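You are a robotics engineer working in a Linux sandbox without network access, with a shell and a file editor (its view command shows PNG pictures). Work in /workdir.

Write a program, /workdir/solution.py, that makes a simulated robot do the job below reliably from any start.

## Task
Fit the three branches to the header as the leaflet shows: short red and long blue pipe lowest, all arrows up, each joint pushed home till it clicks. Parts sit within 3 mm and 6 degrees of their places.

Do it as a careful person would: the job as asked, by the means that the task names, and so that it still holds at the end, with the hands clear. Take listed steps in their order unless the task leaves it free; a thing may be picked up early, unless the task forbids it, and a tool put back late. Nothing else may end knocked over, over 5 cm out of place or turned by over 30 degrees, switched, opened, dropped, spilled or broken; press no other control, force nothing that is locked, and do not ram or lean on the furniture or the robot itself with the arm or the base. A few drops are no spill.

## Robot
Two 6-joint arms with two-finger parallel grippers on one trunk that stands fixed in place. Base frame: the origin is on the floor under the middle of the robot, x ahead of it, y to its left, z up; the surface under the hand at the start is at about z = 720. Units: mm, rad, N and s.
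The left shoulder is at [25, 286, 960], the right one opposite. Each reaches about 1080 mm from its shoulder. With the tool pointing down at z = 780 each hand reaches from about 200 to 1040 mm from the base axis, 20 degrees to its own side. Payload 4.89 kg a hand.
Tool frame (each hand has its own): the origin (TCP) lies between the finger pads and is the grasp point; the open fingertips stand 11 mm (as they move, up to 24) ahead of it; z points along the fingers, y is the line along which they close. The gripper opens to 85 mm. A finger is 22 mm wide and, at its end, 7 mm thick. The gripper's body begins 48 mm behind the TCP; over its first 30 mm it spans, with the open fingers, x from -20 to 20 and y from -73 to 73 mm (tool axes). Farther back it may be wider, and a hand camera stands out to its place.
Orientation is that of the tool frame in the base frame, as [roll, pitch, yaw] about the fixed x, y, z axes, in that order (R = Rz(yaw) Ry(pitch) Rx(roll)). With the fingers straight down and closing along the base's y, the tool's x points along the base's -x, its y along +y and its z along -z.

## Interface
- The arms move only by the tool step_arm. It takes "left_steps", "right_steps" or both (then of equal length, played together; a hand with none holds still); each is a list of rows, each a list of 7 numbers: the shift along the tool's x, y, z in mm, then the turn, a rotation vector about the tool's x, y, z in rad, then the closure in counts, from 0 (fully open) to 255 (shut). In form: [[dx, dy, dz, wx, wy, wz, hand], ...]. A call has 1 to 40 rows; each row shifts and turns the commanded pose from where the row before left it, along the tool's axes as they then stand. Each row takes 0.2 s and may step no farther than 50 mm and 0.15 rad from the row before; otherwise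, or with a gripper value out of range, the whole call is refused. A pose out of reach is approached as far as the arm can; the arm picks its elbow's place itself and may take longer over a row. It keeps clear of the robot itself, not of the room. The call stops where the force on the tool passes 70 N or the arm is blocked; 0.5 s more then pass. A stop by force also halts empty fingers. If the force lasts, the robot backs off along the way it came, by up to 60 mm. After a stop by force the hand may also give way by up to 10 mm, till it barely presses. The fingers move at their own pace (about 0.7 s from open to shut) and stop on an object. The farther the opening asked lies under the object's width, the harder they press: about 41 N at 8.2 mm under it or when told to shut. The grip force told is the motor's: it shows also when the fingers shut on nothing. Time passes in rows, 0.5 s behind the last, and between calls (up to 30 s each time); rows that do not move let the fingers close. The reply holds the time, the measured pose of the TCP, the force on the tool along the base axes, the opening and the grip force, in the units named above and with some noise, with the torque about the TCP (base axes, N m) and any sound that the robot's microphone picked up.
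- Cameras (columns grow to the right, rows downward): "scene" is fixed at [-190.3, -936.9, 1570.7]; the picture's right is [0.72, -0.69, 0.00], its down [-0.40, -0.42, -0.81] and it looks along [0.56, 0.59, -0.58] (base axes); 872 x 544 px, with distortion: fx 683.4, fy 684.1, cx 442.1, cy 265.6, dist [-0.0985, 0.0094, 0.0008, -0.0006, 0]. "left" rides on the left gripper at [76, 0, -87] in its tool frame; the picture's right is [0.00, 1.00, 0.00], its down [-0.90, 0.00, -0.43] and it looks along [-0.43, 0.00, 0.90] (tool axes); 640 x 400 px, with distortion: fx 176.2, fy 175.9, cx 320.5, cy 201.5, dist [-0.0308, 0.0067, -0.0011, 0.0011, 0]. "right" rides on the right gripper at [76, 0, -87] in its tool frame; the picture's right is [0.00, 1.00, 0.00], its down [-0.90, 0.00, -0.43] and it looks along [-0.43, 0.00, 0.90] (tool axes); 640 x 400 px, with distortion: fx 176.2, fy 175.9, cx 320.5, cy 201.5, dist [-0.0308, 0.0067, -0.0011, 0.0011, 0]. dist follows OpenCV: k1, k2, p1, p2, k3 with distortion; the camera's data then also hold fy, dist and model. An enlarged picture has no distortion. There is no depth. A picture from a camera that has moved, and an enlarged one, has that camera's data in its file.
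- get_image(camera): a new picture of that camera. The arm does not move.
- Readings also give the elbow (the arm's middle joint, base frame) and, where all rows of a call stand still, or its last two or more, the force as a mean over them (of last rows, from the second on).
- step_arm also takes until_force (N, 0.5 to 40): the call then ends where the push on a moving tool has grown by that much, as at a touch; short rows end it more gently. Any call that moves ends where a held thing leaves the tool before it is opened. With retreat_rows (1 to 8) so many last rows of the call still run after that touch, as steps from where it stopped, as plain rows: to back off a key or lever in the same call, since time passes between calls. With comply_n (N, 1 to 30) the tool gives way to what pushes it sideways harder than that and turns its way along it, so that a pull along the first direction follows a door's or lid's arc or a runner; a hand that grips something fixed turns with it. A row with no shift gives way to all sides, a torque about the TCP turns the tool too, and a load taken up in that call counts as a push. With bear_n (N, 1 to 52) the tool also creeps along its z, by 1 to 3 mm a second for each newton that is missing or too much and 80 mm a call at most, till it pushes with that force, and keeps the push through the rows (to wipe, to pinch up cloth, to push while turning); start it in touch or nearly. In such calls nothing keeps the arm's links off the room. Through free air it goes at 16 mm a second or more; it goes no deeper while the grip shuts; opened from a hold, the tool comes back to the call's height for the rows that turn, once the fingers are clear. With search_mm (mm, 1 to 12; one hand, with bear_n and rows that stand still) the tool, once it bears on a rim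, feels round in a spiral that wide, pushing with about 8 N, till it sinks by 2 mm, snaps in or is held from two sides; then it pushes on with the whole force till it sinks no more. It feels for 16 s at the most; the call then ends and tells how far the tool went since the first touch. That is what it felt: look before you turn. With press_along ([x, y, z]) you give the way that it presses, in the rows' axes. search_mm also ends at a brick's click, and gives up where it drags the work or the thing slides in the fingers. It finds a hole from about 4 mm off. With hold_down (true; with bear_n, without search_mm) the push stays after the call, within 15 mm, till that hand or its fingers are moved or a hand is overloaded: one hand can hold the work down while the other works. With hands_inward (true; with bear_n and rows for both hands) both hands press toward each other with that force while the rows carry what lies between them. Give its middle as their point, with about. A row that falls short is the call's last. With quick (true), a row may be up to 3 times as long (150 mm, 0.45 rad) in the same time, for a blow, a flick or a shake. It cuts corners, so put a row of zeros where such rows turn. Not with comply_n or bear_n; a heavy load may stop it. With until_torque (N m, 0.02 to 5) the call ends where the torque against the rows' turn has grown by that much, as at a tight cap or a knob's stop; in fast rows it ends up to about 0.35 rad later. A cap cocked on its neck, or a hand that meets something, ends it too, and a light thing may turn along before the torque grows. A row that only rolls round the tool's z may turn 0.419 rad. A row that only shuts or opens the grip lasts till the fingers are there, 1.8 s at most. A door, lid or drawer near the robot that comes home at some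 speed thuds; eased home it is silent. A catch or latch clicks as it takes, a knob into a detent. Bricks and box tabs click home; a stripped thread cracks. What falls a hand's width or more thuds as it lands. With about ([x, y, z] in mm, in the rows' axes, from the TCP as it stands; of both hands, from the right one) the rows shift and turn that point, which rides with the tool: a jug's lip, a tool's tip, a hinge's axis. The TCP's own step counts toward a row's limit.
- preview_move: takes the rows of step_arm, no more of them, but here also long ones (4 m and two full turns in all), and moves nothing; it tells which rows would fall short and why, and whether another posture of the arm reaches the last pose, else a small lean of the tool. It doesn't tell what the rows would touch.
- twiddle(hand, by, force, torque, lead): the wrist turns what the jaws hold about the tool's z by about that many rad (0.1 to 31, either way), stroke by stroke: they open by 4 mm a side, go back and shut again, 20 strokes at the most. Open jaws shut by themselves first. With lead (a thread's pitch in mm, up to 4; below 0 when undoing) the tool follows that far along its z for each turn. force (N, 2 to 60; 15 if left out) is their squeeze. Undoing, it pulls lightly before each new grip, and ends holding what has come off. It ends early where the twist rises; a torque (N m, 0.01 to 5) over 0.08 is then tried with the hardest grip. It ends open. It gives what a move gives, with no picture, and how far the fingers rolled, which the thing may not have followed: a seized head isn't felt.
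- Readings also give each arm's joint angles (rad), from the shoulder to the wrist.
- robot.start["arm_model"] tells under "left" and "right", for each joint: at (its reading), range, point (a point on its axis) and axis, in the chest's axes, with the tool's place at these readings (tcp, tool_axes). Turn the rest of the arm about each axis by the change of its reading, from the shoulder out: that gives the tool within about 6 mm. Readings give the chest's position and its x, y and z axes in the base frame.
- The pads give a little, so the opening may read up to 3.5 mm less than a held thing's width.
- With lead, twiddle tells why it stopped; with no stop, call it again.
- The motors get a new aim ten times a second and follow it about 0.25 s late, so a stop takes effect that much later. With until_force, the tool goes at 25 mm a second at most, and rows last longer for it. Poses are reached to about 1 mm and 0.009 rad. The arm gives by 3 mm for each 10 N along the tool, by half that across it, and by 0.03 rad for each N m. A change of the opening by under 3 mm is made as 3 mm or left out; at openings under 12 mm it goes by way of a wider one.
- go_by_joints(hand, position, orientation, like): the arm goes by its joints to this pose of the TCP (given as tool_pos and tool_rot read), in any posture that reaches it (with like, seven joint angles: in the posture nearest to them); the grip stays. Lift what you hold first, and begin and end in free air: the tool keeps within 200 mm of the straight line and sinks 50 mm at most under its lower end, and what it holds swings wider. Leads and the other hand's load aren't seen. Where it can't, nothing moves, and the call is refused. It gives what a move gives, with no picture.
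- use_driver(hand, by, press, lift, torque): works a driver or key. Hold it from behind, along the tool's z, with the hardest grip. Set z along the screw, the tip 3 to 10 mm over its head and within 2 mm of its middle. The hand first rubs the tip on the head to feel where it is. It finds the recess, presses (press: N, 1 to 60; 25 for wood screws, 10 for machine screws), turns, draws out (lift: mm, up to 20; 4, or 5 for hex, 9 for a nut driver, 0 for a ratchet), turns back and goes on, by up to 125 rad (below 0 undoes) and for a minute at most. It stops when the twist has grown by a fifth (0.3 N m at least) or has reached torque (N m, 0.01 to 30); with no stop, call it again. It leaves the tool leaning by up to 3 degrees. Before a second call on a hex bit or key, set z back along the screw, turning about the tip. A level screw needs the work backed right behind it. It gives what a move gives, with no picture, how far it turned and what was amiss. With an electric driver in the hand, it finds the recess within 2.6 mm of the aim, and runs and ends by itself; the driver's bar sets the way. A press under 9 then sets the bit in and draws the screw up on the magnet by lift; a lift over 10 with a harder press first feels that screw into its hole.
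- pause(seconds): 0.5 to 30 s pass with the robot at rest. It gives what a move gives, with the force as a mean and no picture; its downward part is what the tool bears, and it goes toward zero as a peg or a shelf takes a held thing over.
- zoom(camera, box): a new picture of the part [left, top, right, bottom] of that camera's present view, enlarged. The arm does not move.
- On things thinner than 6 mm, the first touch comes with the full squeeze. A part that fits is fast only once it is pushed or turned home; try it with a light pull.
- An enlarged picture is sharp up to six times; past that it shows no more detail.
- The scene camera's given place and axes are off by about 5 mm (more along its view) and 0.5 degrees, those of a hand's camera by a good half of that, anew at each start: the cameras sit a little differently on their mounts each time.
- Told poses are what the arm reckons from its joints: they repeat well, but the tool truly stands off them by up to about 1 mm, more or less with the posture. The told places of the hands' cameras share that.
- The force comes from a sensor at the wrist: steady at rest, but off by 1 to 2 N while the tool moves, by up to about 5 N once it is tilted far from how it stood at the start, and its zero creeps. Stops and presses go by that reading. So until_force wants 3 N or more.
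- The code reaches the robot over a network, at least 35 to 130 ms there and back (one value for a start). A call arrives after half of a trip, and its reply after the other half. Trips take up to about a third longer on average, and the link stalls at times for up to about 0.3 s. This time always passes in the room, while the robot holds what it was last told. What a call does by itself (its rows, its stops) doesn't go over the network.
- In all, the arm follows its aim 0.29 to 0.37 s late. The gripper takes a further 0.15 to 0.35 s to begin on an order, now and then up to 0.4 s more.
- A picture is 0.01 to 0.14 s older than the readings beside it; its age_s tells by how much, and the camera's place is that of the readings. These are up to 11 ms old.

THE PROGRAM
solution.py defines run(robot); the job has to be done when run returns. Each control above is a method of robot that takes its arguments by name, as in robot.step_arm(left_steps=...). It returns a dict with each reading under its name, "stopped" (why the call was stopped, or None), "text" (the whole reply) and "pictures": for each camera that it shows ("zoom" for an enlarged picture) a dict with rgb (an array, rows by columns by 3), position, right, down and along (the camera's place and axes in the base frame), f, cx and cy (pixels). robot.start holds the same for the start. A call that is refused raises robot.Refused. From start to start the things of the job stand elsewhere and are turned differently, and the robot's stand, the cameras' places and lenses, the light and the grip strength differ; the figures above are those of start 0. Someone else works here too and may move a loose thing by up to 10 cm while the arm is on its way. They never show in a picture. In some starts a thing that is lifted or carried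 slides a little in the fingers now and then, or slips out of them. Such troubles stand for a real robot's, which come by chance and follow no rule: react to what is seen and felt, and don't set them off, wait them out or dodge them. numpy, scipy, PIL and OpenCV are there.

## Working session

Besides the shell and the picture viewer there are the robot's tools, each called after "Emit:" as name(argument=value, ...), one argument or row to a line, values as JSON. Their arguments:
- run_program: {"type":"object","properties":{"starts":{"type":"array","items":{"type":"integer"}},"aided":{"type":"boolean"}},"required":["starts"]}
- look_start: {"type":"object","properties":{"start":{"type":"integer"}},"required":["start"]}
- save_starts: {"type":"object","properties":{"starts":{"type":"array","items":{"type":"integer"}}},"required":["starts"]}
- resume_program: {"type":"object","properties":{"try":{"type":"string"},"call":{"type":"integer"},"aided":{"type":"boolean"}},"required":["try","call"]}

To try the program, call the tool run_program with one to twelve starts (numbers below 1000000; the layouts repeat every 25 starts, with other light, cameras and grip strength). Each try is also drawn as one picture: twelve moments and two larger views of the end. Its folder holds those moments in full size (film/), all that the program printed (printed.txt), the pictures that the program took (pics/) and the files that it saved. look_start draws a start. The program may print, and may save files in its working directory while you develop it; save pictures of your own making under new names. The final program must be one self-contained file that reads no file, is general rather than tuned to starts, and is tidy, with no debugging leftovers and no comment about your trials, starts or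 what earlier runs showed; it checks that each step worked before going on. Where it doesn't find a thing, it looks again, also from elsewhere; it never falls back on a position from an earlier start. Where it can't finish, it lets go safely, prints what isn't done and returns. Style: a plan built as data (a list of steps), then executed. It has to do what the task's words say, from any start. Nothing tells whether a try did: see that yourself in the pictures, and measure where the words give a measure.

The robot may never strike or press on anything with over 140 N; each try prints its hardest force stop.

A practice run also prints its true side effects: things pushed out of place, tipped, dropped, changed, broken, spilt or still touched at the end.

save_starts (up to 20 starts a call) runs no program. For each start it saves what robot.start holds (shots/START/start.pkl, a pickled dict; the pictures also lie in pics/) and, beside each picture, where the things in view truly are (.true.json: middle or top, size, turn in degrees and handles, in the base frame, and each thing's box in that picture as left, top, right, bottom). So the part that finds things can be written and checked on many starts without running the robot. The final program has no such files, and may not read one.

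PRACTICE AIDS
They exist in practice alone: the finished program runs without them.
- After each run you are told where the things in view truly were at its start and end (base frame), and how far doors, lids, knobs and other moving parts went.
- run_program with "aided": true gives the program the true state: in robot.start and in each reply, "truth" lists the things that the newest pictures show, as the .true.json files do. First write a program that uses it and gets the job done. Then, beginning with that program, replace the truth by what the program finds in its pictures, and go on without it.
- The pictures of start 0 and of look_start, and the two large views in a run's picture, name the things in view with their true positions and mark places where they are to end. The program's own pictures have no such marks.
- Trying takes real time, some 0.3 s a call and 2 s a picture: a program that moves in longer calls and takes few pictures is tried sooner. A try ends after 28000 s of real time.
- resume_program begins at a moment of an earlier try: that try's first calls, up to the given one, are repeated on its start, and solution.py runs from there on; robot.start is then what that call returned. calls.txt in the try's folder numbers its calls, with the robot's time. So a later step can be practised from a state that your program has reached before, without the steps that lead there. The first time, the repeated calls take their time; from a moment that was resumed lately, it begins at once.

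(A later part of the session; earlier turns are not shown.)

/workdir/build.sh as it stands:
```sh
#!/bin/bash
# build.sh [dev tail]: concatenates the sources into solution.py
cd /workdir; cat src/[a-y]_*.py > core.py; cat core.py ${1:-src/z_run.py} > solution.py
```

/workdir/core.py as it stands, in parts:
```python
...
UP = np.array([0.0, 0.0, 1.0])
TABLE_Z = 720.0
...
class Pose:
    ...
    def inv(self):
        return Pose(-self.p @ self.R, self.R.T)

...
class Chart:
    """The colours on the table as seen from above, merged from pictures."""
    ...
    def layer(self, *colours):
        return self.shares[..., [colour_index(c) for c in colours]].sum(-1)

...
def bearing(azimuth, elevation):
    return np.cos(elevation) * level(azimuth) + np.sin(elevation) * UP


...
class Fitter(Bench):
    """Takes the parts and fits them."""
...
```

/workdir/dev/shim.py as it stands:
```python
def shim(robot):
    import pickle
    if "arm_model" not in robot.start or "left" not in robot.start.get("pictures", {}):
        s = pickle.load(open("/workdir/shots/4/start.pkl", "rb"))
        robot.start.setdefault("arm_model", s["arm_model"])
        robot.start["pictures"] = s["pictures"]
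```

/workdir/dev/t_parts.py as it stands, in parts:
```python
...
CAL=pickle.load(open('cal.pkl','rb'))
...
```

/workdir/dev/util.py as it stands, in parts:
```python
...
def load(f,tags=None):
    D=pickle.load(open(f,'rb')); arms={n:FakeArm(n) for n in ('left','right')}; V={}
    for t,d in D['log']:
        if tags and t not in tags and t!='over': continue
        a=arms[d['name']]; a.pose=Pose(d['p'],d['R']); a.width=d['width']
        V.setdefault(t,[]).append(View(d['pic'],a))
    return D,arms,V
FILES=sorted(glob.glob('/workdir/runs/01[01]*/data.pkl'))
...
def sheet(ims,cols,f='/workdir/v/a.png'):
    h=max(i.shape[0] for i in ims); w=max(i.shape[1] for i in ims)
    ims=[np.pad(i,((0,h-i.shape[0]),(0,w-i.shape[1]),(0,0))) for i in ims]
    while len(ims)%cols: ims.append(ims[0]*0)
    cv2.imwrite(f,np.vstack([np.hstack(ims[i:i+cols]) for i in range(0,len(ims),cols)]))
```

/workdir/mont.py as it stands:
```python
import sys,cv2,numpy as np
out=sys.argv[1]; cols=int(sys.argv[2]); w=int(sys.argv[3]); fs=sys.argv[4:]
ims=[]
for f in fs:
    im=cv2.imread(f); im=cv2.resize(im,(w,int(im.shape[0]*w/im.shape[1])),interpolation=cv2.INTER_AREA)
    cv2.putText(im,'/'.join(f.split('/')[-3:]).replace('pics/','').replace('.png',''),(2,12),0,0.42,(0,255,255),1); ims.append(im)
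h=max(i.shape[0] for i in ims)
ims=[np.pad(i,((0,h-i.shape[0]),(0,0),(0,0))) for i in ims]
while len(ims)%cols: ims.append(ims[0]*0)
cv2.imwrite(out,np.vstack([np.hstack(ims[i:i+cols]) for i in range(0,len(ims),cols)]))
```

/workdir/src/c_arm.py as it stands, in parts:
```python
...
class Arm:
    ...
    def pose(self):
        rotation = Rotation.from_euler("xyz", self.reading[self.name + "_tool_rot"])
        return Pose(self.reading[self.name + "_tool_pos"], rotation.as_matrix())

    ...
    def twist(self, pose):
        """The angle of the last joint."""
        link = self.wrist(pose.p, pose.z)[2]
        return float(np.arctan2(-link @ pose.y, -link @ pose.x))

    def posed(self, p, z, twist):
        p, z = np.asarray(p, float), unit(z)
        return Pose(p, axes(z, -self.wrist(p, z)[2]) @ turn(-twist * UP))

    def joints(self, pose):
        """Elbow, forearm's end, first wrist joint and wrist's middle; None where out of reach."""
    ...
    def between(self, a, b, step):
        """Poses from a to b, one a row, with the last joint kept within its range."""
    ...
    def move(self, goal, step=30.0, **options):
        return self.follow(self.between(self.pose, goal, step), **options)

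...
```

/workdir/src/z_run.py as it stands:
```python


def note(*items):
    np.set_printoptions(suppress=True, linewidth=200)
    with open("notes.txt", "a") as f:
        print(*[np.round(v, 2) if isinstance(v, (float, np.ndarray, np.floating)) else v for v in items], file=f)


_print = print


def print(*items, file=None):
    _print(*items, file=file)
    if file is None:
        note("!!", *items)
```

```bash
cd /workdir && cut -c1-300 runs/015_start27/printed.txt | head -20; cut -c1-230 runs/015_start27/notes.txt | grep -v found | head -70; echo; cut -c1-230 runs/015_start35/notes.txt | grep -v found | head -90
```

```text
fit the ball valve to the blue branch: the right hand stopped on its way: None
fit the ball valve to the blue branch: the right hand stopped on its way: None
fit the ball valve to the blue branch: the right hand stopped on its way: None
fit the ball valve to the blue branch: the right hand stopped on its way: None
fit the ball valve to the blue branch: the right hand stopped on its way: None
fit the ball valve to the blue branch: the right hand stopped on its way: None
fit the ball valve to the blue branch: the right hand stopped on its way: None
fit the ball valve to the blue branch: the right hand stopped on its way: None
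Not done: fit the ball valve to the blue branch; fit the check valve to the red branch; fit the reducer to the white branch; fit the short blue pipe to the blue branch; fit the long red pipe to the red branch; fit the thin grey pipe to the white branch; fit the blue stop end to the blue branch; fit 
== find the header 0.0
calibration [538.05 -29.43 720.06] [0.76 0.84 0.85 0.8  0.78 0.71 0.77 0.83 0.84 0.76 0.72 0.72] [-0.78 -2.26  5.91  0.   -0.01  0.01] [ 0.55  1.85  1.82 -0.    0.    0.  ]
== find the parts 80.6
== fit the long blue pipe to the blue branch 114.4
  inspect long blue pipe [119.63 226.4   23.46] [ 0.1 -1.  -0. ] 0.92 0.45
  pick long blue pipe left Grip 0.41 s 4.56 th 62.0 reach 6 False open 38
  last look [ 0.55  0.01 -0.  ] [1.08]
  down [-0.01 -0.09 -0.27] False [-0.4  0.6  0. ]
  shut 21.6 22.0 [-0.5  0.5 -0.1] 37.8
  in hand [0.21 0.43 0.31] 0.86 [1.01]
  in hand [-1.37 -0.01  1.04] 0.25 [0.98]
  line up [-1.35  0.99  0.31] 0.56 [0.88 0.73] base [0.16 0.2  0.2 ] [0.74 0.73]
  line up [ 0.21 -0.57 -0.58] 0.36 [0.85 0.7 ] base [0.12 0.13 0.26] [0.74 0.71]
  lower 20.94 8 [0.22 0.2  8.24] [ 1.3 -3.1 -1.3] False False
  lower 13.74 26 [0.1  0.37 0.57] [ 2.5 -4.8 13.8] False True
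  in joint [-0.02  0.14  0.57] 0.18 [1.09 0.83]
== fit the short red pipe to the red branch 184.6
  inspect short red pipe [108.85 348.66  23.4 ] [-0.9   0.43  0.  ] 0.97 0.33
  pick short red pipe left Grip 0.93 s -20.77 th 105.0 reach 6 True open 38
  last look [-0.21  0.04  0.  ] [0.95]
  down [ 0.26 -0.95 -0.06] False [-0.7  0.   0.3]
  shut 22.1 22.0 [-0.4  0.5  0.4] 38.0
  in hand [0.51 0.4  0.34] 0.52 [1.02]
  in hand [ 0.29 -0.45  0.28] 0.17 [1.09]
  laid [-0.1  -0.41  0.07] True [-176.  236.   11.]
  inspect short red pipe [-174.91  235.5    11.8 ] [ 0.    1.   -0.01] 1.04 0.41
  pick short red pipe right Grip 1.14 s 6.92 th 62.0 reach 6 False open 38
  last look [0.38 0.56 0.  ] [1.05]
  down [ 0.25  0.1  -0.03] False [ 0.4 -0.6  0.5]
  shut 21.6 22.0 [ 0.5 -0.7  0.3] 37.7
  in hand [-0.05 -0.12  1.12] 0.08 [1.06]
  in hand [0.08 0.8  1.24] 0.64 [1.06]
  line up [-1.48  0.46 -0.19] 0.68 [0.8  0.66] base [0.27 0.12 0.39] [0.79 0.7 ]
  line up [-0.1  -0.18 -0.25] 0.12 [0.86 0.64] base [0.29 0.1  0.39] [0.81 0.66]
  lower 20.25 8 [ 0.15 -0.02  8.35] [-1.6 -2.3  3.6] False False
  lower 13.85 26 [ 0.01 -0.02  1.12] [-3.  -3.4 16.2] False False
  lower 6.62 34 [-0.24  0.01 -0.03] [-2.4 -4.8 30.4] False True
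  in joint [0.06 0.51 0.64] 0.53 [1.1  0.72]
== fit the thick grey pipe to the white branch 292.2
  inspect thick grey pipe [-86.61 329.92  23.28] [-0.01 -1.    0.01] 0.83 0.43
  pick thick grey pipe right Grip 2.27 s -30.0 th 90.0 reach 6 False open 38
  last look [ 0.4   0.34 -0.  ] [0.59]
  down [-0.2   0.25  0.27] False [-0.2 -0.2  1.1]
  shut 22.1 22.0 [ 0.  -0.3  0.9] 37.6
  in hand [-1.46 -0.15  0.08] 1.33 [0.62]
  in hand [0.16 0.22 0.25] 0.06 [0.65]
  laid [ 0.2   0.57 -0.55] False [ -32. -244.   23.]
  inspect thick grey pipe [ -38.24 -242.71   22.49] [ 0. -1.  0.] 0.84 0.47
  pick thick grey pipe right Grip 1.8 s 11.54 th 75.0 reach 6 False open 38
  last look [ 0.03  0.17 -0.  ] [0.73]
  down [-0.25  0.26 -0.38] False [-0.3 -0.1  1. ]
  shut 21.6 22.0 [-0.8  0.   1.1] 37.3
  in hand [ 0.31  0.5  -0.91] 0.15 [0.91]
  in hand [-1.58  0.39  0.92] 0.11 [0.93]
  line up [-1.64  0.04  0.14] 0.87 [0.88 0.72] base [0.07 0.1  0.1 ] [0.78 0.65]
  line up [-0.23 -0.13 -0.63] 0.83 [0.83 0.62] base [-0.    0.45  0.58] [0.71 0.64]
  lower 19.71 8 [-0.45 -0.23  9.01] [ 2.4 -1.8  2.4] False False
  lower 14.51 26 [-0.62 -0.13 -0.64] [ 1.2 -0.2 18.5] False True
  in joint [-0.12  0.31  0.45] 0.54 [0.82 0.73]
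== fit the ball valve to the blue branch 403.6
!! fit the ball valve to the blue branch: the right hand stopped on its way: None
== fit the ball valve to the blue branch 416.6
!! fit the ball valve to the blue branch: the right hand stopped on its way: None
== fit the ball valve to the blue branch 421.6
!! fit the ball valve to the blue branch: the right hand stopped on its way: None
== fit the ball valve to the blue branch 427.4
!! fit the ball valve to the blue branch: the right hand stopped on its way: None
== fit the ball valve to the blue branch 432.4
!! fit the ball valve to the blue branch: the right hand stopped on its way: None
== fit the ball valve to the blue branch 437.6

== find the header 0.0
calibration [638.79 -29.88 720.15] [0.74 0.84 0.8  0.76 0.75 0.72 0.73 0.81 0.81 0.79 0.73 0.7 ] [1.92 1.1  2.98 0.   0.   0.  ] [ 1.91  1.21  3.86  0.    0.   -0.  ]
== find the parts 78.1
== fit the long blue pipe to the blue branch 111.2
  inspect long blue pipe [-118.12   93.34   23.12] [-0.13 -0.99 -0.01] 0.97 0.44
  pick long blue pipe left Grip 0.31 s 0.0 th 62.0 reach 6 False open 38
  last look [-0.05  0.05  0.  ] [1.]
  down [0.22 0.62 0.12] False [-1.3 -0.9  0.2]
  shut 21.8 22.0 [-1.3 -0.8  1. ] 37.4
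  in hand [-0.73  0.93  0.57] 0.88 [0.98]
  in hand [-1.21 -0.37  1.47] 0.09 [0.95]
  line up [ 0.21  1.13 -0.01] 0.43 [0.83 0.7 ] base [-0.02 -0.27  0.85] [0.72 0.69]
  line up [0.36 0.4  0.96] 0.44 [0.86 0.72] base [ 0.07 -0.23  0.84] [0.71 0.71]
  lower 20.42 8 [ 0.11 -0.1   7.54] [-2.1 -2.1 -2. ] False False
  lower 13.04 26 [-0.51  0.32  1.74] [-3.1 -0.6 12.2] False False
  lower 7.24 34 [-0.66  0.41  0.67] [-4.4  0.4 25.2] False True
  in joint [-0.17 -0.35  1.16] 0.29 [0.95 0.81]
== fit the short red pipe to the red branch 172.8
  inspect short red pipe [131.52 489.44  11.33] [ 0.88 -0.47 -0.  ] 1.02 0.42
  pick short red pipe left Grip 0.56 s 6.92 th 62.0 reach 6 False open 38
  last look [ 0.08 -0.33  0.  ] [0.97]
  down [-0.96 -0.33 -0.01] False [0.7 1.  1.9]
  shut 22.1 22.0 [0.7 0.8 1.9] 38.0
  in hand [-0.31 -0.34  0.88] 0.19 [1.05]
  in hand [-0.88 -0.05  1.14] 0.06 [0.93]
  line up [-0.33  0.17 -0.78] 0.68 [0.8  0.68] base [ 0.11 -0.38  0.9 ] [0.77 0.7 ]
  lower 20.15 8 [ 0.27  0.41 20.25] [-1.6 -1.9 -2.5] True False
  line up [ 0.42  0.4  -0.91] 0.39 [0.91 0.72] base [ 0.1  -0.43  0.98] [0.75 0.71]
  lower 20.13 8 [0.18 0.31 8.89] [-2.  -1.9 -1.6] False False
  lower 14.39 26 [-0.07  0.5   0.9 ] [-6.5 -0.7 13.7] False False
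  lower 6.4 34 [-0.06  0.11  0.13] [-4.1 -3.4 26.2] False True
  in joint [-0.08 -0.57  1.15] 0.29 [0.96 0.8 ]
== fit the thick grey pipe to the white branch 232.5
  inspect thick grey pipe [-98.94 258.02  23.26] [-0.37 -0.93 -0.  ] 0.79 0.46
  pick thick grey pipe left Grip 1.18 s 25.38 th 62.0 reach 6 False open 38
  last look [-0.08 -0.16 -0.  ] [0.71]
  down [-0.24 -0.33 -0.21] False [-1.3 -1.4  0.2]
  shut 21.8 22.0 [-1.1 -1.2  0.1] 37.8
  in hand [-0.09  0.16  0.64] 0.98 [0.86]
!! fit the thick grey pipe to the white branch: the left hand stopped on its way: stopped in row 33 (left hand): the held thing left the tool; the commanded pose is now the measured one
== fit the thick grey pipe to the white branch 275.1
  inspect thick grey pipe [ 106.14 -237.7    20.36] [ 0.3  -0.95  0.02] 0.22 0.0
  inspect thick grey pipe [ 106.26 -236.06   29.23] [-0.31  0.92  0.24] 0.18 0.15
!! fit the thick grey pipe to the white branch: the thick grey pipe is not in sight
== fit the thick grey pipe to the white branch 467.5
  inspect thick grey pipe [ 109.03 -244.58   22.02] [ 0.25 -0.96 -0.13] 0.06 0.09
  inspect thick grey pipe [-401.59   23.05   -1.46] [ 0.  1. -0.] 0.18 0.08
!! fit the thick grey pipe to the white branch: the thick grey pipe is not in sight
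== fit the thick grey pipe to the white branch 640.3
  inspect thick grey pipe [-398.8    21.09    6.07] [0.   1.   0.01] 0.17 0.11
  inspect thick grey pipe [ 107.78 -245.18   26.83] [-0.28  0.94  0.18] 0.23 0.13
!! fit the thick grey pipe to the white branch: the thick grey pipe is not in sight
== fit the thick grey pipe to the white branch 839.5
  inspect thick grey pipe [ 108.51 -244.61   20.17] [-0.29  0.96 -0.01] 0.23 0.0
  inspect thick grey pipe [-394.59    1.55   18.58] [-0.  1.  0.] 0.18 0.0
!! fit the thick grey pipe to the white branch: the thick grey pipe is not in sight
== fit the thick grey pipe to the white branch 1029.7
  inspect thick grey pipe [ 107.47 -245.52   23.37] [-0.3   0.94  0.15] 0.04 0.06
  inspect thick grey pipe [-400.09    0.86    2.17] [ 0.06 -0.98  0.16] 0.13 0.07
  inspect thick grey pipe [-394.3    22.51   20.2 ] [0. 1. 0.] 0.17 0.01
!! fit the thick grey pipe to the white branch: the thick grey pipe is not in sight
== fit the thick grey pipe to the white branch 1228.2
  inspect thick grey pipe [ 105.61 -238.25   22.36] [-0.25  0.96 -0.11] 0.24 0.07
!! fit the thick grey pipe to the white branch: the thick grey pipe is not in sight
== fit the thick grey pipe to the white branch 1385.5
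  inspect thick grey pipe [ 107.39 -245.01   23.71] [-0.29  0.95  0.14] 0.04 0.0
  inspect thick grey pipe [ 106.1  -237.54   19.71] [-0.29  0.96 -0.03] 0.23 0.02
!! fit the thick grey pipe to the white branch: the thick grey pipe is not in sight
== clear the hands 1583.1
!! Not done: fit the thick grey pipe to the white branch; fit the ball valve to the blue branch; fit the check valve to the red branch; fit the reducer to the white branch; fit the short blue pipe to the blue branch; fit the long 
```

```bash
cd /workdir && awk '$2>228 && $2<280' runs/015_start35/calls.txt; ls runs/015_start35/pics | sed -n '150,200p' | tr '\n' ' '; ls runs/015_start35/film; for s in 25 28 30; do echo == $s; cut -c1-200 runs/015_start$s/notes.txt | grep -B6 -A8 '!! fit'| grep -v found; done
```

```text
124 229.4 s step_arm
125 232.5 s step_arm
126 232.6 s zoom
127 232.7 s zoom
128 237.2 s step_arm
129 238.9 s step_arm
130 244.5 s step_arm
131 244.6 s zoom
132 246.3 s step_arm
133 246.4 s zoom
134 249.6 s step_arm
135 249.7 s zoom
136 251.3 s step_arm
137 253.3 s step_arm
138 254.1 s step_arm
139 256.2 s step_arm
140 257.8 s step_arm
141 259.9 s step_arm
142 259.9 s zoom
143 267.5 s step_arm
144 269.1 s step_arm
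145 272.2 s step_arm
146 273.6 s step_arm
147 275.1 s step_arm
148 278.2 s step_arm
149 278.3 s zoom
232_zoom.png 234_zoom.json 234_zoom.png 236_zoom.json 236_zoom.png 238_zoom.json 238_zoom.png 240_zoom.json 240_zoom.png 242_zoom.json 242_zoom.png 245_zoom.json 245_zoom.png 247_zoom.json 247_zoom.png 249_zoom.json 249_zoom.png 251_zoom.json 251_zoom.png 254_zoom.json 254_zoom.png 256_zoom.json 256_zoom.png 259_zoom.json 259_zoom.png 261_zoom.json 261_zoom.png 263_zoom.json 263_zoom.png 265_zoom.json 265_zoom.png 267_zoom.json 267_zoom.png 269_zoom.json 269_zoom.png 271_zoom.json 271_zoom.png 273_zoom.json 273_zoom.png 277_zoom.json 277_zoom.png 279_zoom.json 279_zoom.png 281_zoom.json 281_zoom.png 283_zoom.json 283_zoom.png 285_zoom.json 285_zoom.png 287_zoom.json 287_zoom.png 00_0s.png
01_45s.png
02_106s.png
03_170s.png
04_245s.png
05_338s.png
06_545s.png
07_748s.png
08_939s.png
09_1103s.png
10_1360s.png
11_1588s.png
== 25
== 28
== fit the white stop end to the white branch 1044.8
  inspect white stop end [ -21.63 -290.53   22.2 ] [-0.06 -1.    0.01] 0.8 0.25
  pick white stop end right Grip 0.66 s 0.0 th 69.0 reach 6 False open 36
  last look [-0.3  -0.27 -0.  ] [0.73]
  down [-0.32 -0.02 -0.34] False [-1.7 -0.2  0.6]
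  shut 19.8 20.0 [-1.6 -0.2  0.6] 36.4
!! fit the white stop end to the white branch: the white stop end did not come up
== fit the white stop end to the white branch 1081.7
  inspect white stop end [ -25.37 -297.32   22.63] [-0.03 -1.    0.02] 0.81 0.25
  pick white stop end right Grip 1.2 s -5.0 th 69.0 reach 6 False open 36
  last look [-0.56 -0.27 -0.  ] [0.73]
  down [-0.73  0.27  0.1 ] False [-1.4 -0.2  0.8]
  shut 19.8 20.0 [-1.2 -0.3  0.7] 36.7
  in hand [ 0.29 -0.78 -0.13] 0.45 [0.65]
== 30
== fit the check valve to the red branch 355.6
  inspect check valve [-88.24 -19.95  25.34] [-1.    0.02  0.  ] 0.68 0.58
  pick check valve left Grip 1.39 s 26.57 th 62.0 reach 6 False open 43
  last look [ 0.47 -0.22  0.  ] [0.79]
  down [ 0.17  0.01 -0.55] False [ 0.  -0.3 -1. ]
  shut 26.8 27.0 [-0.5 -0.4 -0.5] 30.5
!! fit the check valve to the red branch: the check valve did not come up
== fit the check valve to the red branch 401.1
```

```bash
cd /workdir && python3 mont.py v/a.png 2 640 runs/015_start35/film/04_245s.png runs/015_start35/pics/141_zoom.png runs/015_start35/film/05_338s.png runs/015_start35/film/11_1588s.png; ls runs/015_start35/pics | grep -E '^(13|14|15)' | grep png; for s in 28 30; do cut -c1-200 runs/015_start$s/notes.txt | grep  -A14 '!! fit'| grep -v found; done
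```

```text
130_zoom.png
131_zoom.png
139_zoom.png
140_zoom.png
151_zoom.png
152_zoom.png
157_zoom.png
159_zoom.png
!! fit the white stop end to the white branch: the white stop end did not come up
== fit the white stop end to the white branch 1081.7
  inspect white stop end [ -25.37 -297.32   22.63] [-0.03 -1.    0.02] 0.81 0.25
  pick white stop end right Grip 1.2 s -5.0 th 69.0 reach 6 False open 36
  last look [-0.56 -0.27 -0.  ] [0.73]
  down [-0.73  0.27  0.1 ] False [-1.4 -0.2  0.8]
  shut 19.8 20.0 [-1.2 -0.3  0.7] 36.7
  in hand [ 0.29 -0.78 -0.13] 0.45 [0.65]
  in hand [-0.74  2.05 -0.33] 0.28 [0.68]
  line up [ 1.28 -1.08 -1.17] 0.43 [0.72 0.7 ] base [0.02 0.49 1.27] [0.93 0.83]
  line up [-0.38  0.18 -0.01] 0.39 [0.74 0.75] base [-0.09  0.58  1.26] [0.95 0.8 ]
  lower 20.52 8 [0.39 0.17 8.52] [-2.2  0.3 -2.3] False False
  lower 14.02 26 [0.32 0.06 1.3 ] [-3.8  0.4 14.3] False False
  lower 6.8 34 [-0.56 -0.04  0.37] [-3.4 -0.2 27.7] False True
!! fit the check valve to the red branch: the check valve did not come up
== fit the check valve to the red branch 401.1
  inspect check valve [-92.22 -21.13  25.74] [-1.    0.06  0.  ] 0.75 0.62
  pick check valve right Grip 2.12 s 26.57 th 48.0 reach 6 False open 43
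  last look [-0.92 -0.37  0.  ] [0.73]
  down [ 0.   -0.15  0.45] False [ 1.6 -0.6  0.2]
  shut 26.8 27.0 [ 2.1 -0.5  0.5] 29.7[ WARN:0@0.016] global loadsave.cpp:275 findDecoder imread_('runs/015_start35/pics/141_zoom.png'): can't open/read file: check file path/integrity
Traceback (most recent call last):
  File "/workdir/mont.py", line 5, in <module>
    im=cv2.imread(f); im=cv2.resize(im,(w,int(im.shape[0]*w/im.shape[1])),interpolation=cv2.INTER_AREA)
                                              ^^^^^^^^
AttributeError: 'NoneType' object has no attribute 'shape'
```

View /workdir/runs/015_start35/film.png

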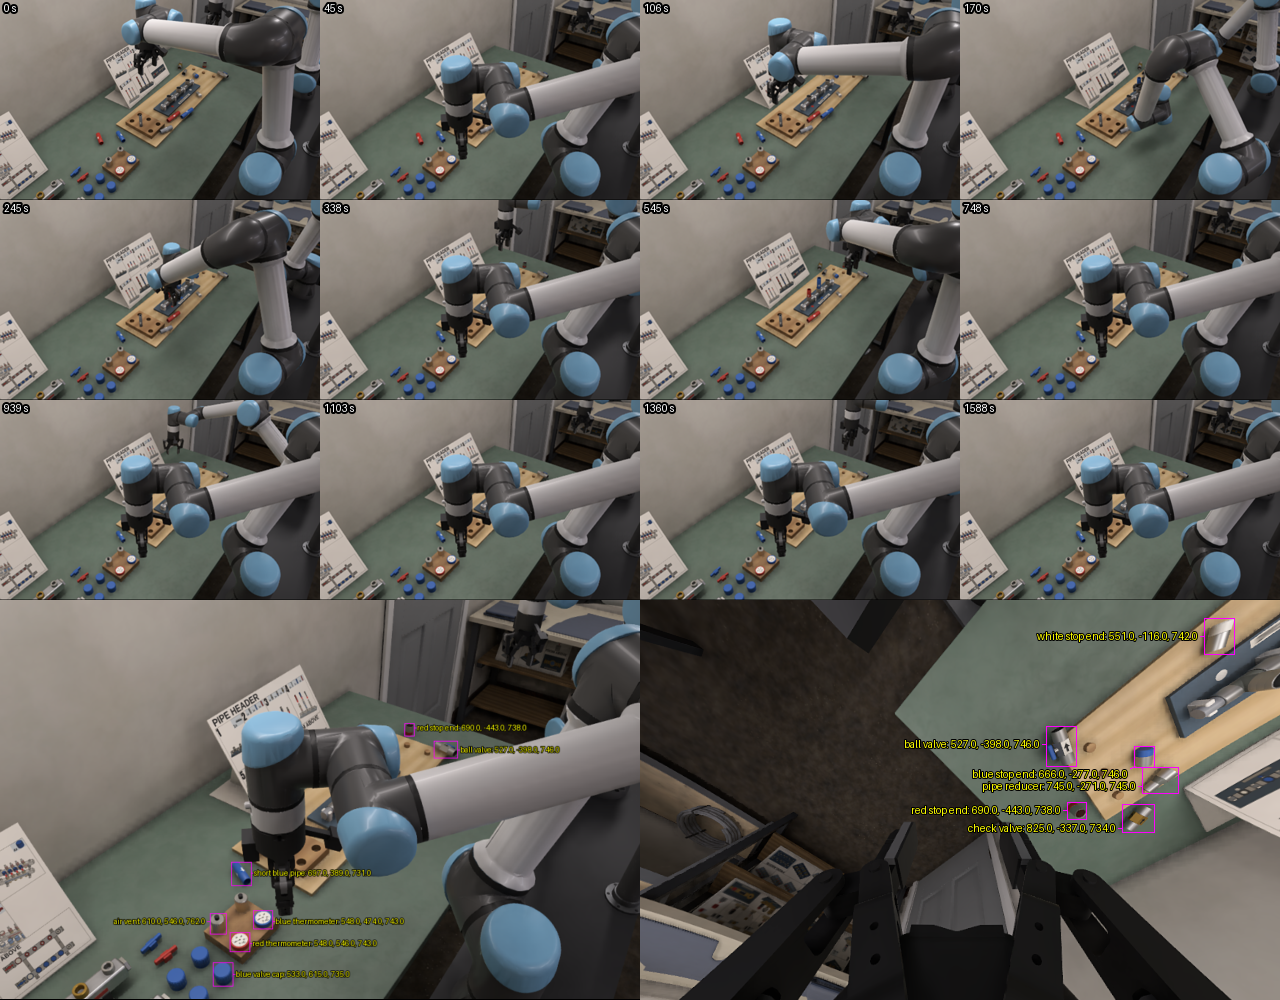

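```bash
cd /workdir && ./build.sh && cd dev && cat t_parts.py | head -12; cat > t_edges.py <<'E'
from t_parts import *
ims=[]
for f in FILES:
    D,arms,V=load(f,['cal']); kit,m=CAL[f]
    for n,a in arms.items(): a.mount=m[n] if isinstance(m,dict) else m[0 if n=='left' else 1]
    ch=Chart(Pose(TABLE_Z*UP),(100,1300),(-1200,1200),4,V['over'],lambda c:0.0)
    mat=ch.layer('mat')
    im=(np.dstack([ch.layer('grey'),mat,ch.layer('wood','dark wood')])*255).astype(np.uint8)[::-1,::-1]
    ims.append(np.ascontiguousarray(im[:, 60:540]))
    m_=mat>0.5
    xs=ch.cells[:,0,0]; ys=ch.cells[0,:,1]
    back=[xs[np.where(m_[:,j])[0].max()] for j in range(len(ys)) if m_[:,j].sum()>30]
    front=[xs[np.where(m_[:,j])[0].min()] for j in range(len(ys)) if m_[:,j].sum()>30]
    right=[ys[np.where(m_[i])[0].min()] for i in range(len(xs)) if m_[i].sum()>30]
    print(f[-16:-9],kit.p,kit.x,'back',np.percentile(back,[50,75,90]),'front',np.percentile(front,[25,50]),'right',np.percentile(right,[25,50]))
sheet(ims,3)
E
python3 t_edges.py
```

```text
from util import *
import sys
CAL=pickle.load(open('cal.pkl','rb'))
def tname(n): return 'pipe reducer' if n=='reducer' else n
def get(f):
    D,arms,V=load(f); kit,m=CAL[f]
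    for n,a in arms.items(): a.mount=m[n]
    return D,arms,V,kit
def brute(part,t,views):
    best=[]
    c=np.array(t['centre'])
    for s,d in product((1,-1),(0,) if t['tilt'] in (0,90,180) else range(-80,90,15)):
start25 [638.11 -80.05 720.24] [ 1. -0.  0.] back [1044. 1048. 1052.] front [272. 304.] right [-652. -648.]
start26 [538.06  19.87 719.91] [1. 0. 0.] back [944. 944. 944.] front [268. 296.] right [-548. -548.]
start27 [538.02 -29.43 720.06] [1. 0. 0.] back [944. 944. 948.] front [268. 292.] right [-600. -600.]
start28 [637.94 -29.93 720.16] [ 1. -0.  0.] back [1040. 1044. 1048.] front [276. 308.] right [-600. -600.]
start29 [587.91  20.78 719.92] [ 1. -0.  0.] back [992. 996. 996.] front [272. 304.] right [-548. -548.]
start30 [538.01  69.83 719.83] [ 1. -0.  0.] back [940. 944. 948.] front [268. 296.] right [-500. -500.]
start31 [588.78 -29.89 720.08] [1. 0. 0.] back [ 992.  996. 1000.] front [272. 304.] right [-600. -600.]
start32 [638.36  20.48 720.2 ] [1. 0. 0.] back [1040. 1048. 1048.] front [272. 304.] right [-552. -552.]
start33 [688.96 -29.69 721.06] [1. 0. 0.] back [1096. 1104. 1108.] front [300. 308.] right [-604. -600.]
start34 [587.96  70.93 720.61] [1. 0. 0.] back [ 988.  996. 1000.] front [275. 304.] right [-500. -496.]
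start35 [638.9  -29.99 719.98] [1. 0. 0.] back [1040. 1044. 1048.] front [276. 308.] right [-600. -600.]
start36 [638.48  69.85 719.71] [1. 0. 0.] back [1040. 1044. 1044.] front [283. 312.] right [-500. -500.]
```

View /workdir/v/a.png

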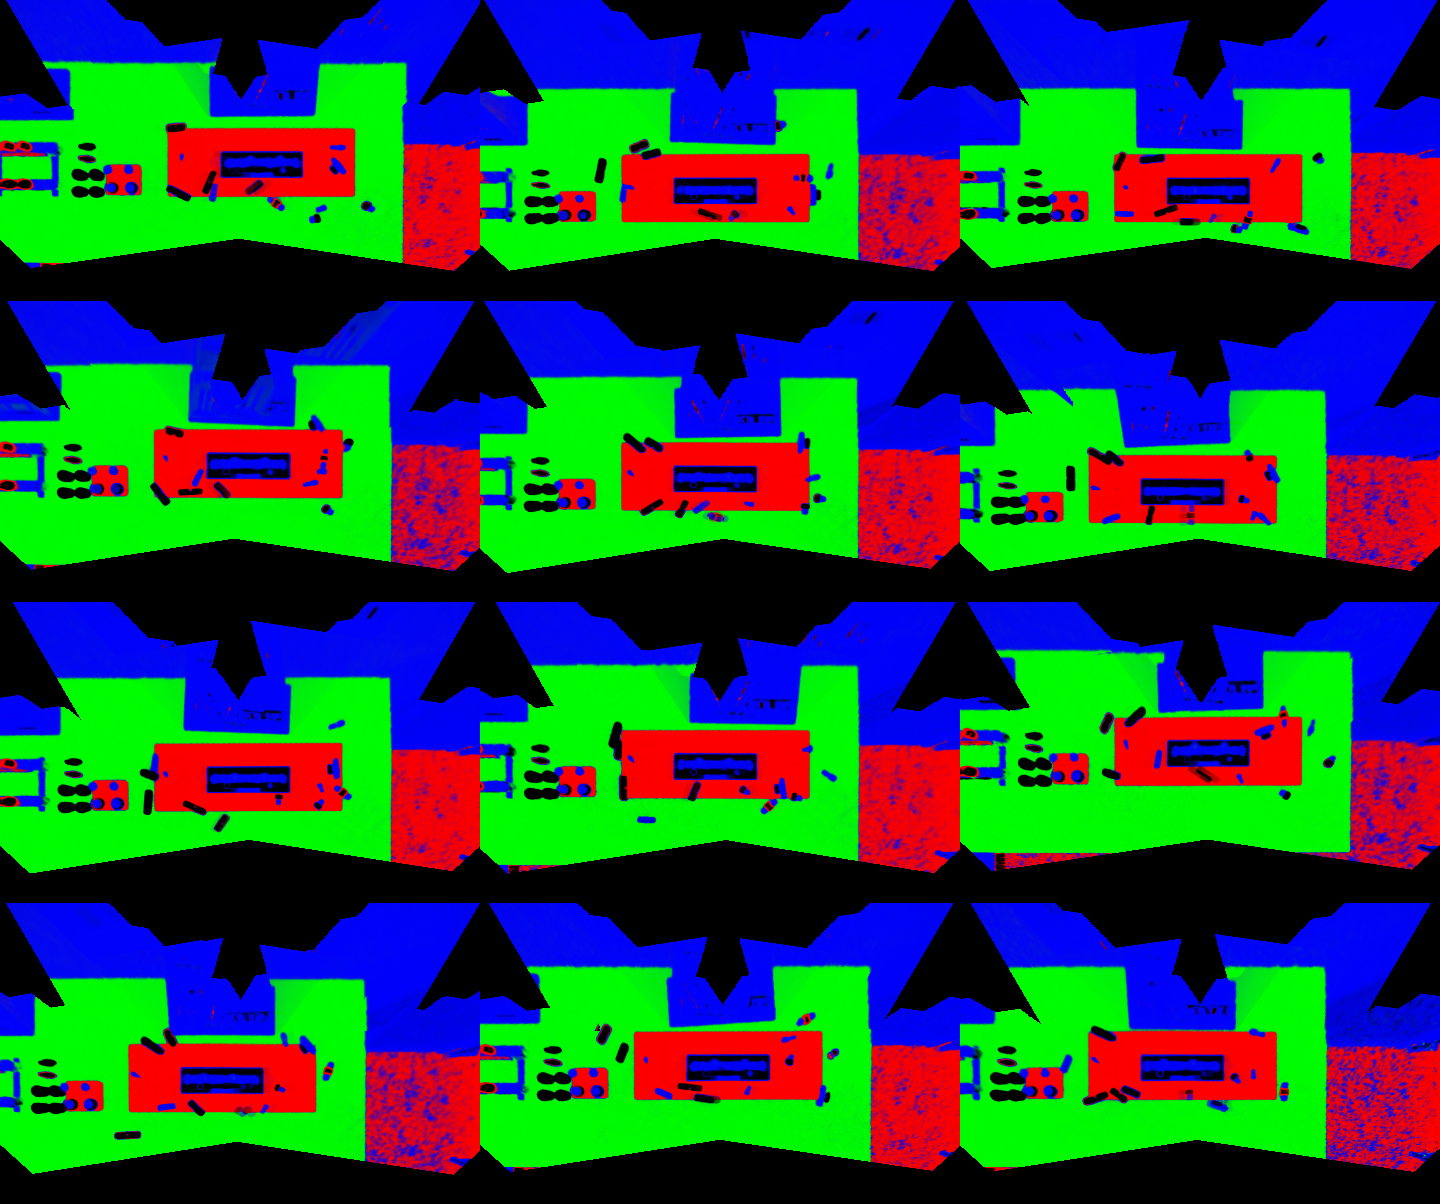

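```bash
cd /workdir
awk '$2>398 && $2<425' runs/015_start27/calls.txt; cat dev/shim.py dev/tail_look.py; cat exp_lib.py | head -60
```

```text
200 398.2 s step_arm
201 400.6 s step_arm
202 403.6 s step_arm
203 403.6 s zoom
204 403.8 s zoom
205 408.7 s step_arm
206 410.5 s step_arm
207 412.6 s step_arm
208 414.1 s step_arm
209 415.1 s step_arm
210 416.6 s step_arm
211 417.7 s step_arm
212 419.1 s step_arm
213 420.0 s step_arm
214 421.6 s step_arm
215 422.7 s step_arm
216 424.2 s step_arm


def shim(robot):
    import pickle
    if "arm_model" not in robot.start or "left" not in robot.start.get("pictures", {}):
        s = pickle.load(open("/workdir/shots/4/start.pkl", "rb"))
        robot.start.setdefault("arm_model", s["arm_model"])
        robot.start["pictures"] = s["pictures"]


def note(*items):
    pass


def run(robot):
    shim(robot); f = Fitter(robot)
    left, right = f.arms
    for y in (115, 20, -75):
        pass
    a = left
    for eye in ((330, 120, 930), (330, 20, 900)):
        pose = a.with_camera_at(np.array(eye, float), (1, 0, -0.35), 3.14159 * 0 + 0.0)
        a.move(Pose((pose.p[0] - 60, pose.p[1], 1050), pose.R)); a.move(pose)
        a.look(corners((588, 20, 880), (10, 120, 110)))
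    a.move(a.pose.shifted((-40, 0, 150)))
    a.move(a.with_camera_at(np.array((640., -28, 1150)), (0.6, 0, -0.8), 0.0))
    for y in (60, -110):
        for z in (790, 900):
            a.look(corners((770 + (z - 720) * 0.73, -28 + y + 25, z), (10, 85, 45)), 6)
import numpy as np, pickle
from scipy.spatial.transform import Rotation as Rot
DOWN=np.diag([-1.,1,-1])
def Rz(d): return Rot.from_euler('z',d,degrees=True).as_matrix()
def Ry(d): return Rot.from_euler('y',d,degrees=True).as_matrix()
def Rx(d): return Rot.from_euler('x',d,degrees=True).as_matrix()
class B:
    def __init__(s,robot):
        s.robot=robot; s.r=robot.start; s.g={'left':0,'right':0}; s.log=[]
    def pose(s,h):
        return np.array(s.r[h+'_tool_pos']), Rot.from_euler('xyz', s.r[h+'_tool_rot']).as_matrix()
    def show(s,h,tag=''):
        r=s.r
        extra={k:str(v)[:70] for k,v in r.items() if not k.startswith(('left','right','chest','truth','text','pictures','time','arm_model','stopped in')) and v}
        print(tag,r['time_s'],r[h+'_tool_pos'],r[h+'_tool_rot'],'F',r[h+'_force'],'T',r[h+'_wrist_torque'],'w',r[h+'_gripper_width'],r[h+'_grasp_force'],extra)
    def move(s,h,p,R=None,g=None,step=45,**kw):
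        p=np.array(p,float)
        p0,R0=s.pose(h)
        if R is None: R=R0
        if g is not None: s.g[h]=g
        rv=Rot.from_matrix(R0.T@R).as_rotvec()
        n=int(max(np.linalg.norm(p-p0)/step,np.linalg.norm(rv)/0.14))+1
        rows=[];Rc=R0
        for i in range(n):
            rows.append([float(x) for x in list(Rc.T@(p-p0)/n)+list(rv/n)+[s.g[h]]])
            Rc=Rc@Rot.from_rotvec(rv/n).as_matrix()
        for i in range(0,n,40):
            s.r=s.robot.step_arm(**{h+'_steps':rows[i:i+40]},**kw)
        return s.r
    def rows(s,h,shifts,**kw):
        R=s.pose(h)[1]
        s.r=s.robot.step_arm(**{h+'_steps':[[float(x) for x in list(R.T@np.array(d,float))+[0,0,0,s.g[h]]] for d in shifts]},**kw)
        return s.r
    def grip(s,h,g,n=3):
        s.g[h]=g
        s.r=s.robot.step_arm(**{h+'_steps':[[0,0,0,0,0,0,g]]*n})
    def zoom(s,h,P,z=6,tag=''):
        p,R=s.pose(h)
        c=p+R@[76,0,-87]; A=np.array([[0,1,0],[-.903,0,-.43],[-.43,0,.903]])@R.T
        q=A@(np.array(P)-c); u=q[:2]/q[2]; r2=u@u; u=u*(1-.0308*r2+.0067*r2*r2)*176+[320.5,201.5]
        w,hh=320/z,200/z
        u=np.clip(u,[w,hh],[640-w,400-hh])
        r=s.robot.zoom(camera=h,box=[int(u[0]-w),int(u[1]-hh),int(u[0]-w)+int(2*w),int(u[1]-hh)+int(2*hh)])
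        s.log.append((tag,h,r,s.pose(h)))
        if len(s.log)==1: print(r.keys(),r['text'])
        return r
    def save(s): pickle.dump(s.log,open('log.pkl','wb'))
    def truth(s,n):
        return [t for t in s.r['truth'] if t['name']==n]
UP=np.array([0,0,1.])
def toolR(a,u,th):
    th=np.radians(th); z=-(a*np.cos(th)+u*np.sin(th)); x=-a*np.sin(th)+u*np.cos(th)
    return np.column_stack([x,np.cross(z,x),z])
def dirn(d): return np.array([np.cos(np.radians(d)),np.sin(np.radians(d)),0])
def counts(w): return int(round(np.interp(w,[0,22.8,31.9,85.2],[250,185,160,0])))
def pick(b,h,c,deg,s,th,cz,w):
    a=dirn(deg); R=toolR(a,UP,th); G=np.array(c,float)+s*a; p=G-R[:,2]*cz
    b.move(h,p+[0,0,150],R,counts(w)); b.move(h,p+[0,0,30],R); b.zoom(h,G,3,'pre'); b.move(h,p,R,step=5,until_force=8); b.show(h,'down')
    b.grip(h,255,2); b.show(h,'shut'); b.move(h,p+[0,0,200],R); b.show(h,'up'); b.zoom(h,b.pose(h)[0]+R[:,2]*cz,3,'held')
def over(b,h,P,az,th,cz,gap=10):
```

```bash
cd /workdir && cat > dev/tail_prev.py <<'E'


def note(*items):
    pass


def run(robot):
    shim(robot); f = Fitter(robot)
    np.set_printoptions(precision=2, suppress=True, linewidth=200)
    print(hasattr(robot, "Refused"))
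    a = f.arms[1]
    print(a.pose.p, a.pose.z, a.twist(a.pose), robot.start["right_joint angles"], robot.start["right_elbow"], a.joints(a.pose))
    print(robot.start["text"][:900])
    for row in ([0,0,-60,0,0,0,0], (a.pose.R.T @ [-60,0,0]).tolist()+[0,0,0,0], (a.pose.R.T @ [0,0,-60]).tolist()+[0,0,0,0], (a.pose.R.T @ [0,60,0]).tolist()+[0,0,0,0]):
        r = robot.preview_move(right_steps=[row])
        print({k: v for k, v in r.items() if k not in ("pictures",)})
E
cat dev/shim.py dev/tail_prev.py > /tmp/t.py; ./build.sh /tmp/t.py
```

```text
(no output)
```

Emit:
resume_program(
  try="015_start27",
  call=207,
)

```text
start 27: the program ran to its end; ended at 413 s after 4 calls; force stops 0; side effects: none; picture: runs/016_start27/film.png
truly, at the start (base frame, mm): short red pipe middle [647.0, 319.0, 743.0], turned -116.0 degrees; check valve middle [430.0, -193.0, 746.0], turned 167.0 degrees; long red pipe middle [461.0, 145.0, 743.0], turned -161.0 degrees; red stop end middle [389.0, -150.0, 734.0], turned 170.0 degrees; long blue pipe middle [658.0, 197.0, 743.0], turned -175.0 degrees; ball valve middle [394.0, -386.0, 739.0], turned 162.0 degrees; short blue pipe middle [421.0, 54.0, 743.0], turned 0.0 degrees; blue stop end middle [662.0, -467.0, 734.0], turned 126.0 degrees; thick grey pipe middle [451.0, 300.0, 743.0], turned 0.0 degrees; pipe reducer middle [633.0, -295.0, 745.0], turned 123.0 degrees; thin grey pipe middle [548.0, 290.0, 780.0], turned -90.0 degrees; white stop end middle [436.0, -59.0, 742.0], turned -126.0 degrees; header kit board middle [548.0, -30.0, 737.0], turned -90.0 degrees; header stand middle [538.0, -30.0, 768.0], turned -90.0 degrees; leaflet middle [804.0, 42.0, 853.0], turned -91.0 degrees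; air vent middle [510.0, 474.0, 762.0], turned -90.0 degrees
truly, at the end (base frame, mm): short red pipe middle [538.0, 65.0, 815.0], turned -170.0 degrees; check valve middle [430.0, -193.0, 746.0], turned 167.0 degrees; long red pipe middle [461.0, 145.0, 743.0], turned -161.0 degrees; red stop end middle [389.0, -150.0, 734.0], turned 170.0 degrees; long blue pipe middle [538.0, -30.0, 826.0], turned 154.0 degrees; ball valve middle [394.0, -386.0, 739.0], turned 162.0 degrees; short blue pipe middle [421.0, 54.0, 743.0], turned 0.0 degrees; blue stop end middle [662.0, -467.0, 734.0], turned 126.0 degrees; thick grey pipe middle [538.0, -125.0, 815.0], turned -165.0 degrees; pipe reducer middle [633.0, -295.0, 745.0], turned 123.0 degrees; thin grey pipe middle [548.0, 290.0, 780.0], turned -90.0 degrees; white stop end middle [436.0, -59.0, 742.0], turned -126.0 degrees; header stand middle [538.0, -30.0, 768.0], turned -90.0 degrees; header kit board middle [548.0, -30.0, 737.0], turned -90.0 degrees; red thermometer middle [448.0, 546.0, 743.0], turned -90.0 degrees; air vent middle [510.0, 546.0, 762.0], turned -90.0 degrees
True
[ 467.3 -124.7  838.9] [ 0.97 -0.01 -0.24] -0.16495084581317188 [0.644, 1.011, 0.0, 2.32, 4.601, 2.201, 0.166] [343.1, -198.0, 1186.2] (array([ 347.58, -204.14, 1186.07]), array([ 289.11, -247.99,  800.94]), array([ 208.72, -140.78,  800.94]), array([ 232.26, -123.12,  896.52]))
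time_s: 412.6
left_tool_pos: [400.2, 559.9, 1029.9]
left_tool_rot: [-3.142, 0.0, -2.381]
left_force: [-0.2, -0.9, -0.1]
left_wrist_torque: [0.11, -0.01, 0.0]
left_gripper_width: 58.8
left_grasp_force: 0.1
left_joint angles: [-0.763, -0.333, 0.0, 2.135, 1.801, 1.571, -0.002]
left_elbow: [-36.0, 319.0, 1361.9]
right_tool_pos: [467.3, -124.7, 838.9]
right_tool_rot: [-3.084, 1.33, -3.089]
right_force: [2.1, -1.9, 2.4]
right_wrist_torque: [0.09, 0.39, 0.24]
right_gripper_width: 59.2
right_grasp_force: 0.0
right_joint angles: [0.644, 1.011, 0.0, 2.32, 4.601, 2.201, 0.166]
right_elbow: [343.1, -198.0, 1186.2]
right hand out of reach, approached as far as the arm can: row 5 (row 5: the arm would meet the robot's body; short by 11.0 mm and 0.052 rad)
right joints allow a turn about the tool's z of: [2.793, -3.142]
chest position: [-0.3, -0.0, 959.9]
chest axes: [[1.0, 0.0, 0.0], [0.0, 1.0, 0.0], 
{'stopped': None, 'text': "right hand would fall short: row 1 (row 1: the arm would meet the robot's body; short by 60.0 mm and 0.0 rad; no clear posture reaches the last pose from here; it does with the tool turned by [-0.035, 0.175, -0.175] rad about the base axes)", 'right hand would fall short': "row 1 (row 1: the arm would meet the robot's body; short by 60.0 mm and 0.0 rad; no clear posture reaches the last pose from here; it does with the tool turned by [-0.035, 0.175, -0.175] rad about the base axes)"}
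{'stopped': None, 'text': "right hand would fall short: row 1 (row 1: the arm would meet the robot's body; short by 60.0 mm and 0.0 rad; no clear posture reaches the last pose from here; it does with the tool turned by [0.0, 0.262, 0.0] rad about the base axes)", 'right hand would fall short': "row 1 (row 1: the arm would meet the robot's body; short by 60.0 mm and 0.0 rad; no clear posture reaches the last pose from here; it does with the tool turned by [0.0, 0.262, 0.0] rad about the base axes)"}
{'stopped': None, 'text': 'every row is in reach', 'every row is in reach': ''}
{'stopped': None, 'text': 'every row is in reach', 'every row is in reach': ''}
```

```bash
cd /workdir && cat > dev/tail_prev.py <<'E'


def note(*items):
    pass


def run(robot):
    import re, pickle
    shim(robot); f = Fitter(robot)
    np.set_printoptions(precision=2, suppress=True, linewidth=200)
    out = []
    rng = np.random.default_rng(0)
    for a in f.arms:
        a.move(a.rest)
    for n in range(260):
        a = f.arms[n % 2]
        el = rng.uniform(0.15, 1.5); az = rng.uniform(-1.9, 1.9)
        z = -bearing(np.pi + az, el)
        p = np.array([680, rng.uniform(-350, 500) * a.side, rng.uniform(760, 1080)])
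        tw = rng.uniform(-2.5, 2.5)
        first = a.posed(p, z, tw)
        if a.joints(first) is None: continue
        lead = a.between(a.pose, first, 200.0)
        lead = [lead[len(lead) // 3], lead[2 * len(lead) // 3], first]
        poses = lead + [a.posed(p - (13 * k, 0, 0), z, tw) for k in range(1, 38)]
        ch = [u.inv() @ v for u, v in zip([a.pose] + poses, poses)]
        rows = [[float(v) for v in np.r_[c.p, Rotation.from_matrix(c.R).as_rotvec()]] + [0] for c in ch]
        try:
            t = robot.preview_move(**{a.name + "_steps": rows})["text"]
        except robot.Refused as e:
            t = "refused " + str(e)
        out.append((a.name, [(q.p, q.R) for q in poses], t))
    pickle.dump(out, open("prev.pkl", "wb"))
    print(len(out))
E
cat dev/shim.py dev/tail_prev.py > /tmp/t.py; ./build.sh /tmp/t.py
```

```text
(no output)
```

Emit:
resume_program(
  try="015_start27",
  call=4,
)

```text
start 27: the program ran to its end; ended at 32 s after 229 calls; force stops 0; side effects: none; picture: runs/017_start27/film.png
truly, at the start (base frame, mm): short red pipe middle [647.0, 319.0, 743.0], turned -116.0 degrees; check valve middle [430.0, -193.0, 746.0], turned 167.0 degrees; long red pipe middle [461.0, 145.0, 743.0], turned -161.0 degrees; red stop end middle [389.0, -150.0, 734.0], turned 170.0 degrees; long blue pipe middle [658.0, 197.0, 743.0], turned -175.0 degrees; ball valve middle [394.0, -386.0, 739.0], turned 162.0 degrees; short blue pipe middle [421.0, 54.0, 743.0], turned 0.0 degrees; blue stop end middle [662.0, -467.0, 734.0], turned 126.0 degrees; thick grey pipe middle [451.0, 300.0, 743.0], turned 0.0 degrees; pipe reducer middle [633.0, -295.0, 745.0], turned 123.0 degrees; thin grey pipe middle [548.0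, 290.0, 780.0], turned -90.0 degrees; white stop end middle [436.0, -59.0, 742.0], turned -126.0 degrees; header kit board middle [548.0, -30.0, 737.0], turned -90.0 degrees; header stand middle [538.0, -30.0, 768.0], turned -90.0 degrees; leaflet middle [804.0, 42.0, 853.0], turned -91.0 degrees; air vent middle [510.0, 474.0, 762.0], turned -90.0 degrees
truly, at the end (base frame, mm): short red pipe middle [647.0, 319.0, 743.0], turned -116.0 degrees; check valve middle [430.0, -193.0, 746.0], turned 167.0 degrees; long red pipe middle [461.0, 145.0, 743.0], turned -161.0 degrees; red stop end middle [389.0, -150.0, 734.0], turned 170.0 degrees; long blue pipe middle [658.0, 197.0, 743.0], turned -175.0 degrees; ball valve middle [394.0, -386.0, 739.0], turned 162.0 degrees; short blue pipe middle [421.0, 54.0, 743.0], turned 0.0 degrees; blue stop end middle [662.0, -467.0, 734.0], turned 126.0 degrees; thick grey pipe middle [451.0, 300.0, 743.0], turned 0.0 degrees; pipe reducer middle [633.0, -295.0, 745.0], turned 123.0 degrees; thin grey pipe middle [548.0, 290.0, 780.0], turned -90.0 degrees; white stop end middle [436.0, -59.0, 742.0], turned -126.0 degrees; red thermometer middle [448.0, 546.0, 743.0], turned -90.0 degrees; air vent middle [510.0, 546.0, 762.0], turned -90.0 degrees; blue thermometer middle [448.0, 474.0, 743.0], turned -90.0 degrees; blue valve cap middle [433.0, 615.0, 735.0], turned -90.0 degrees
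227
```

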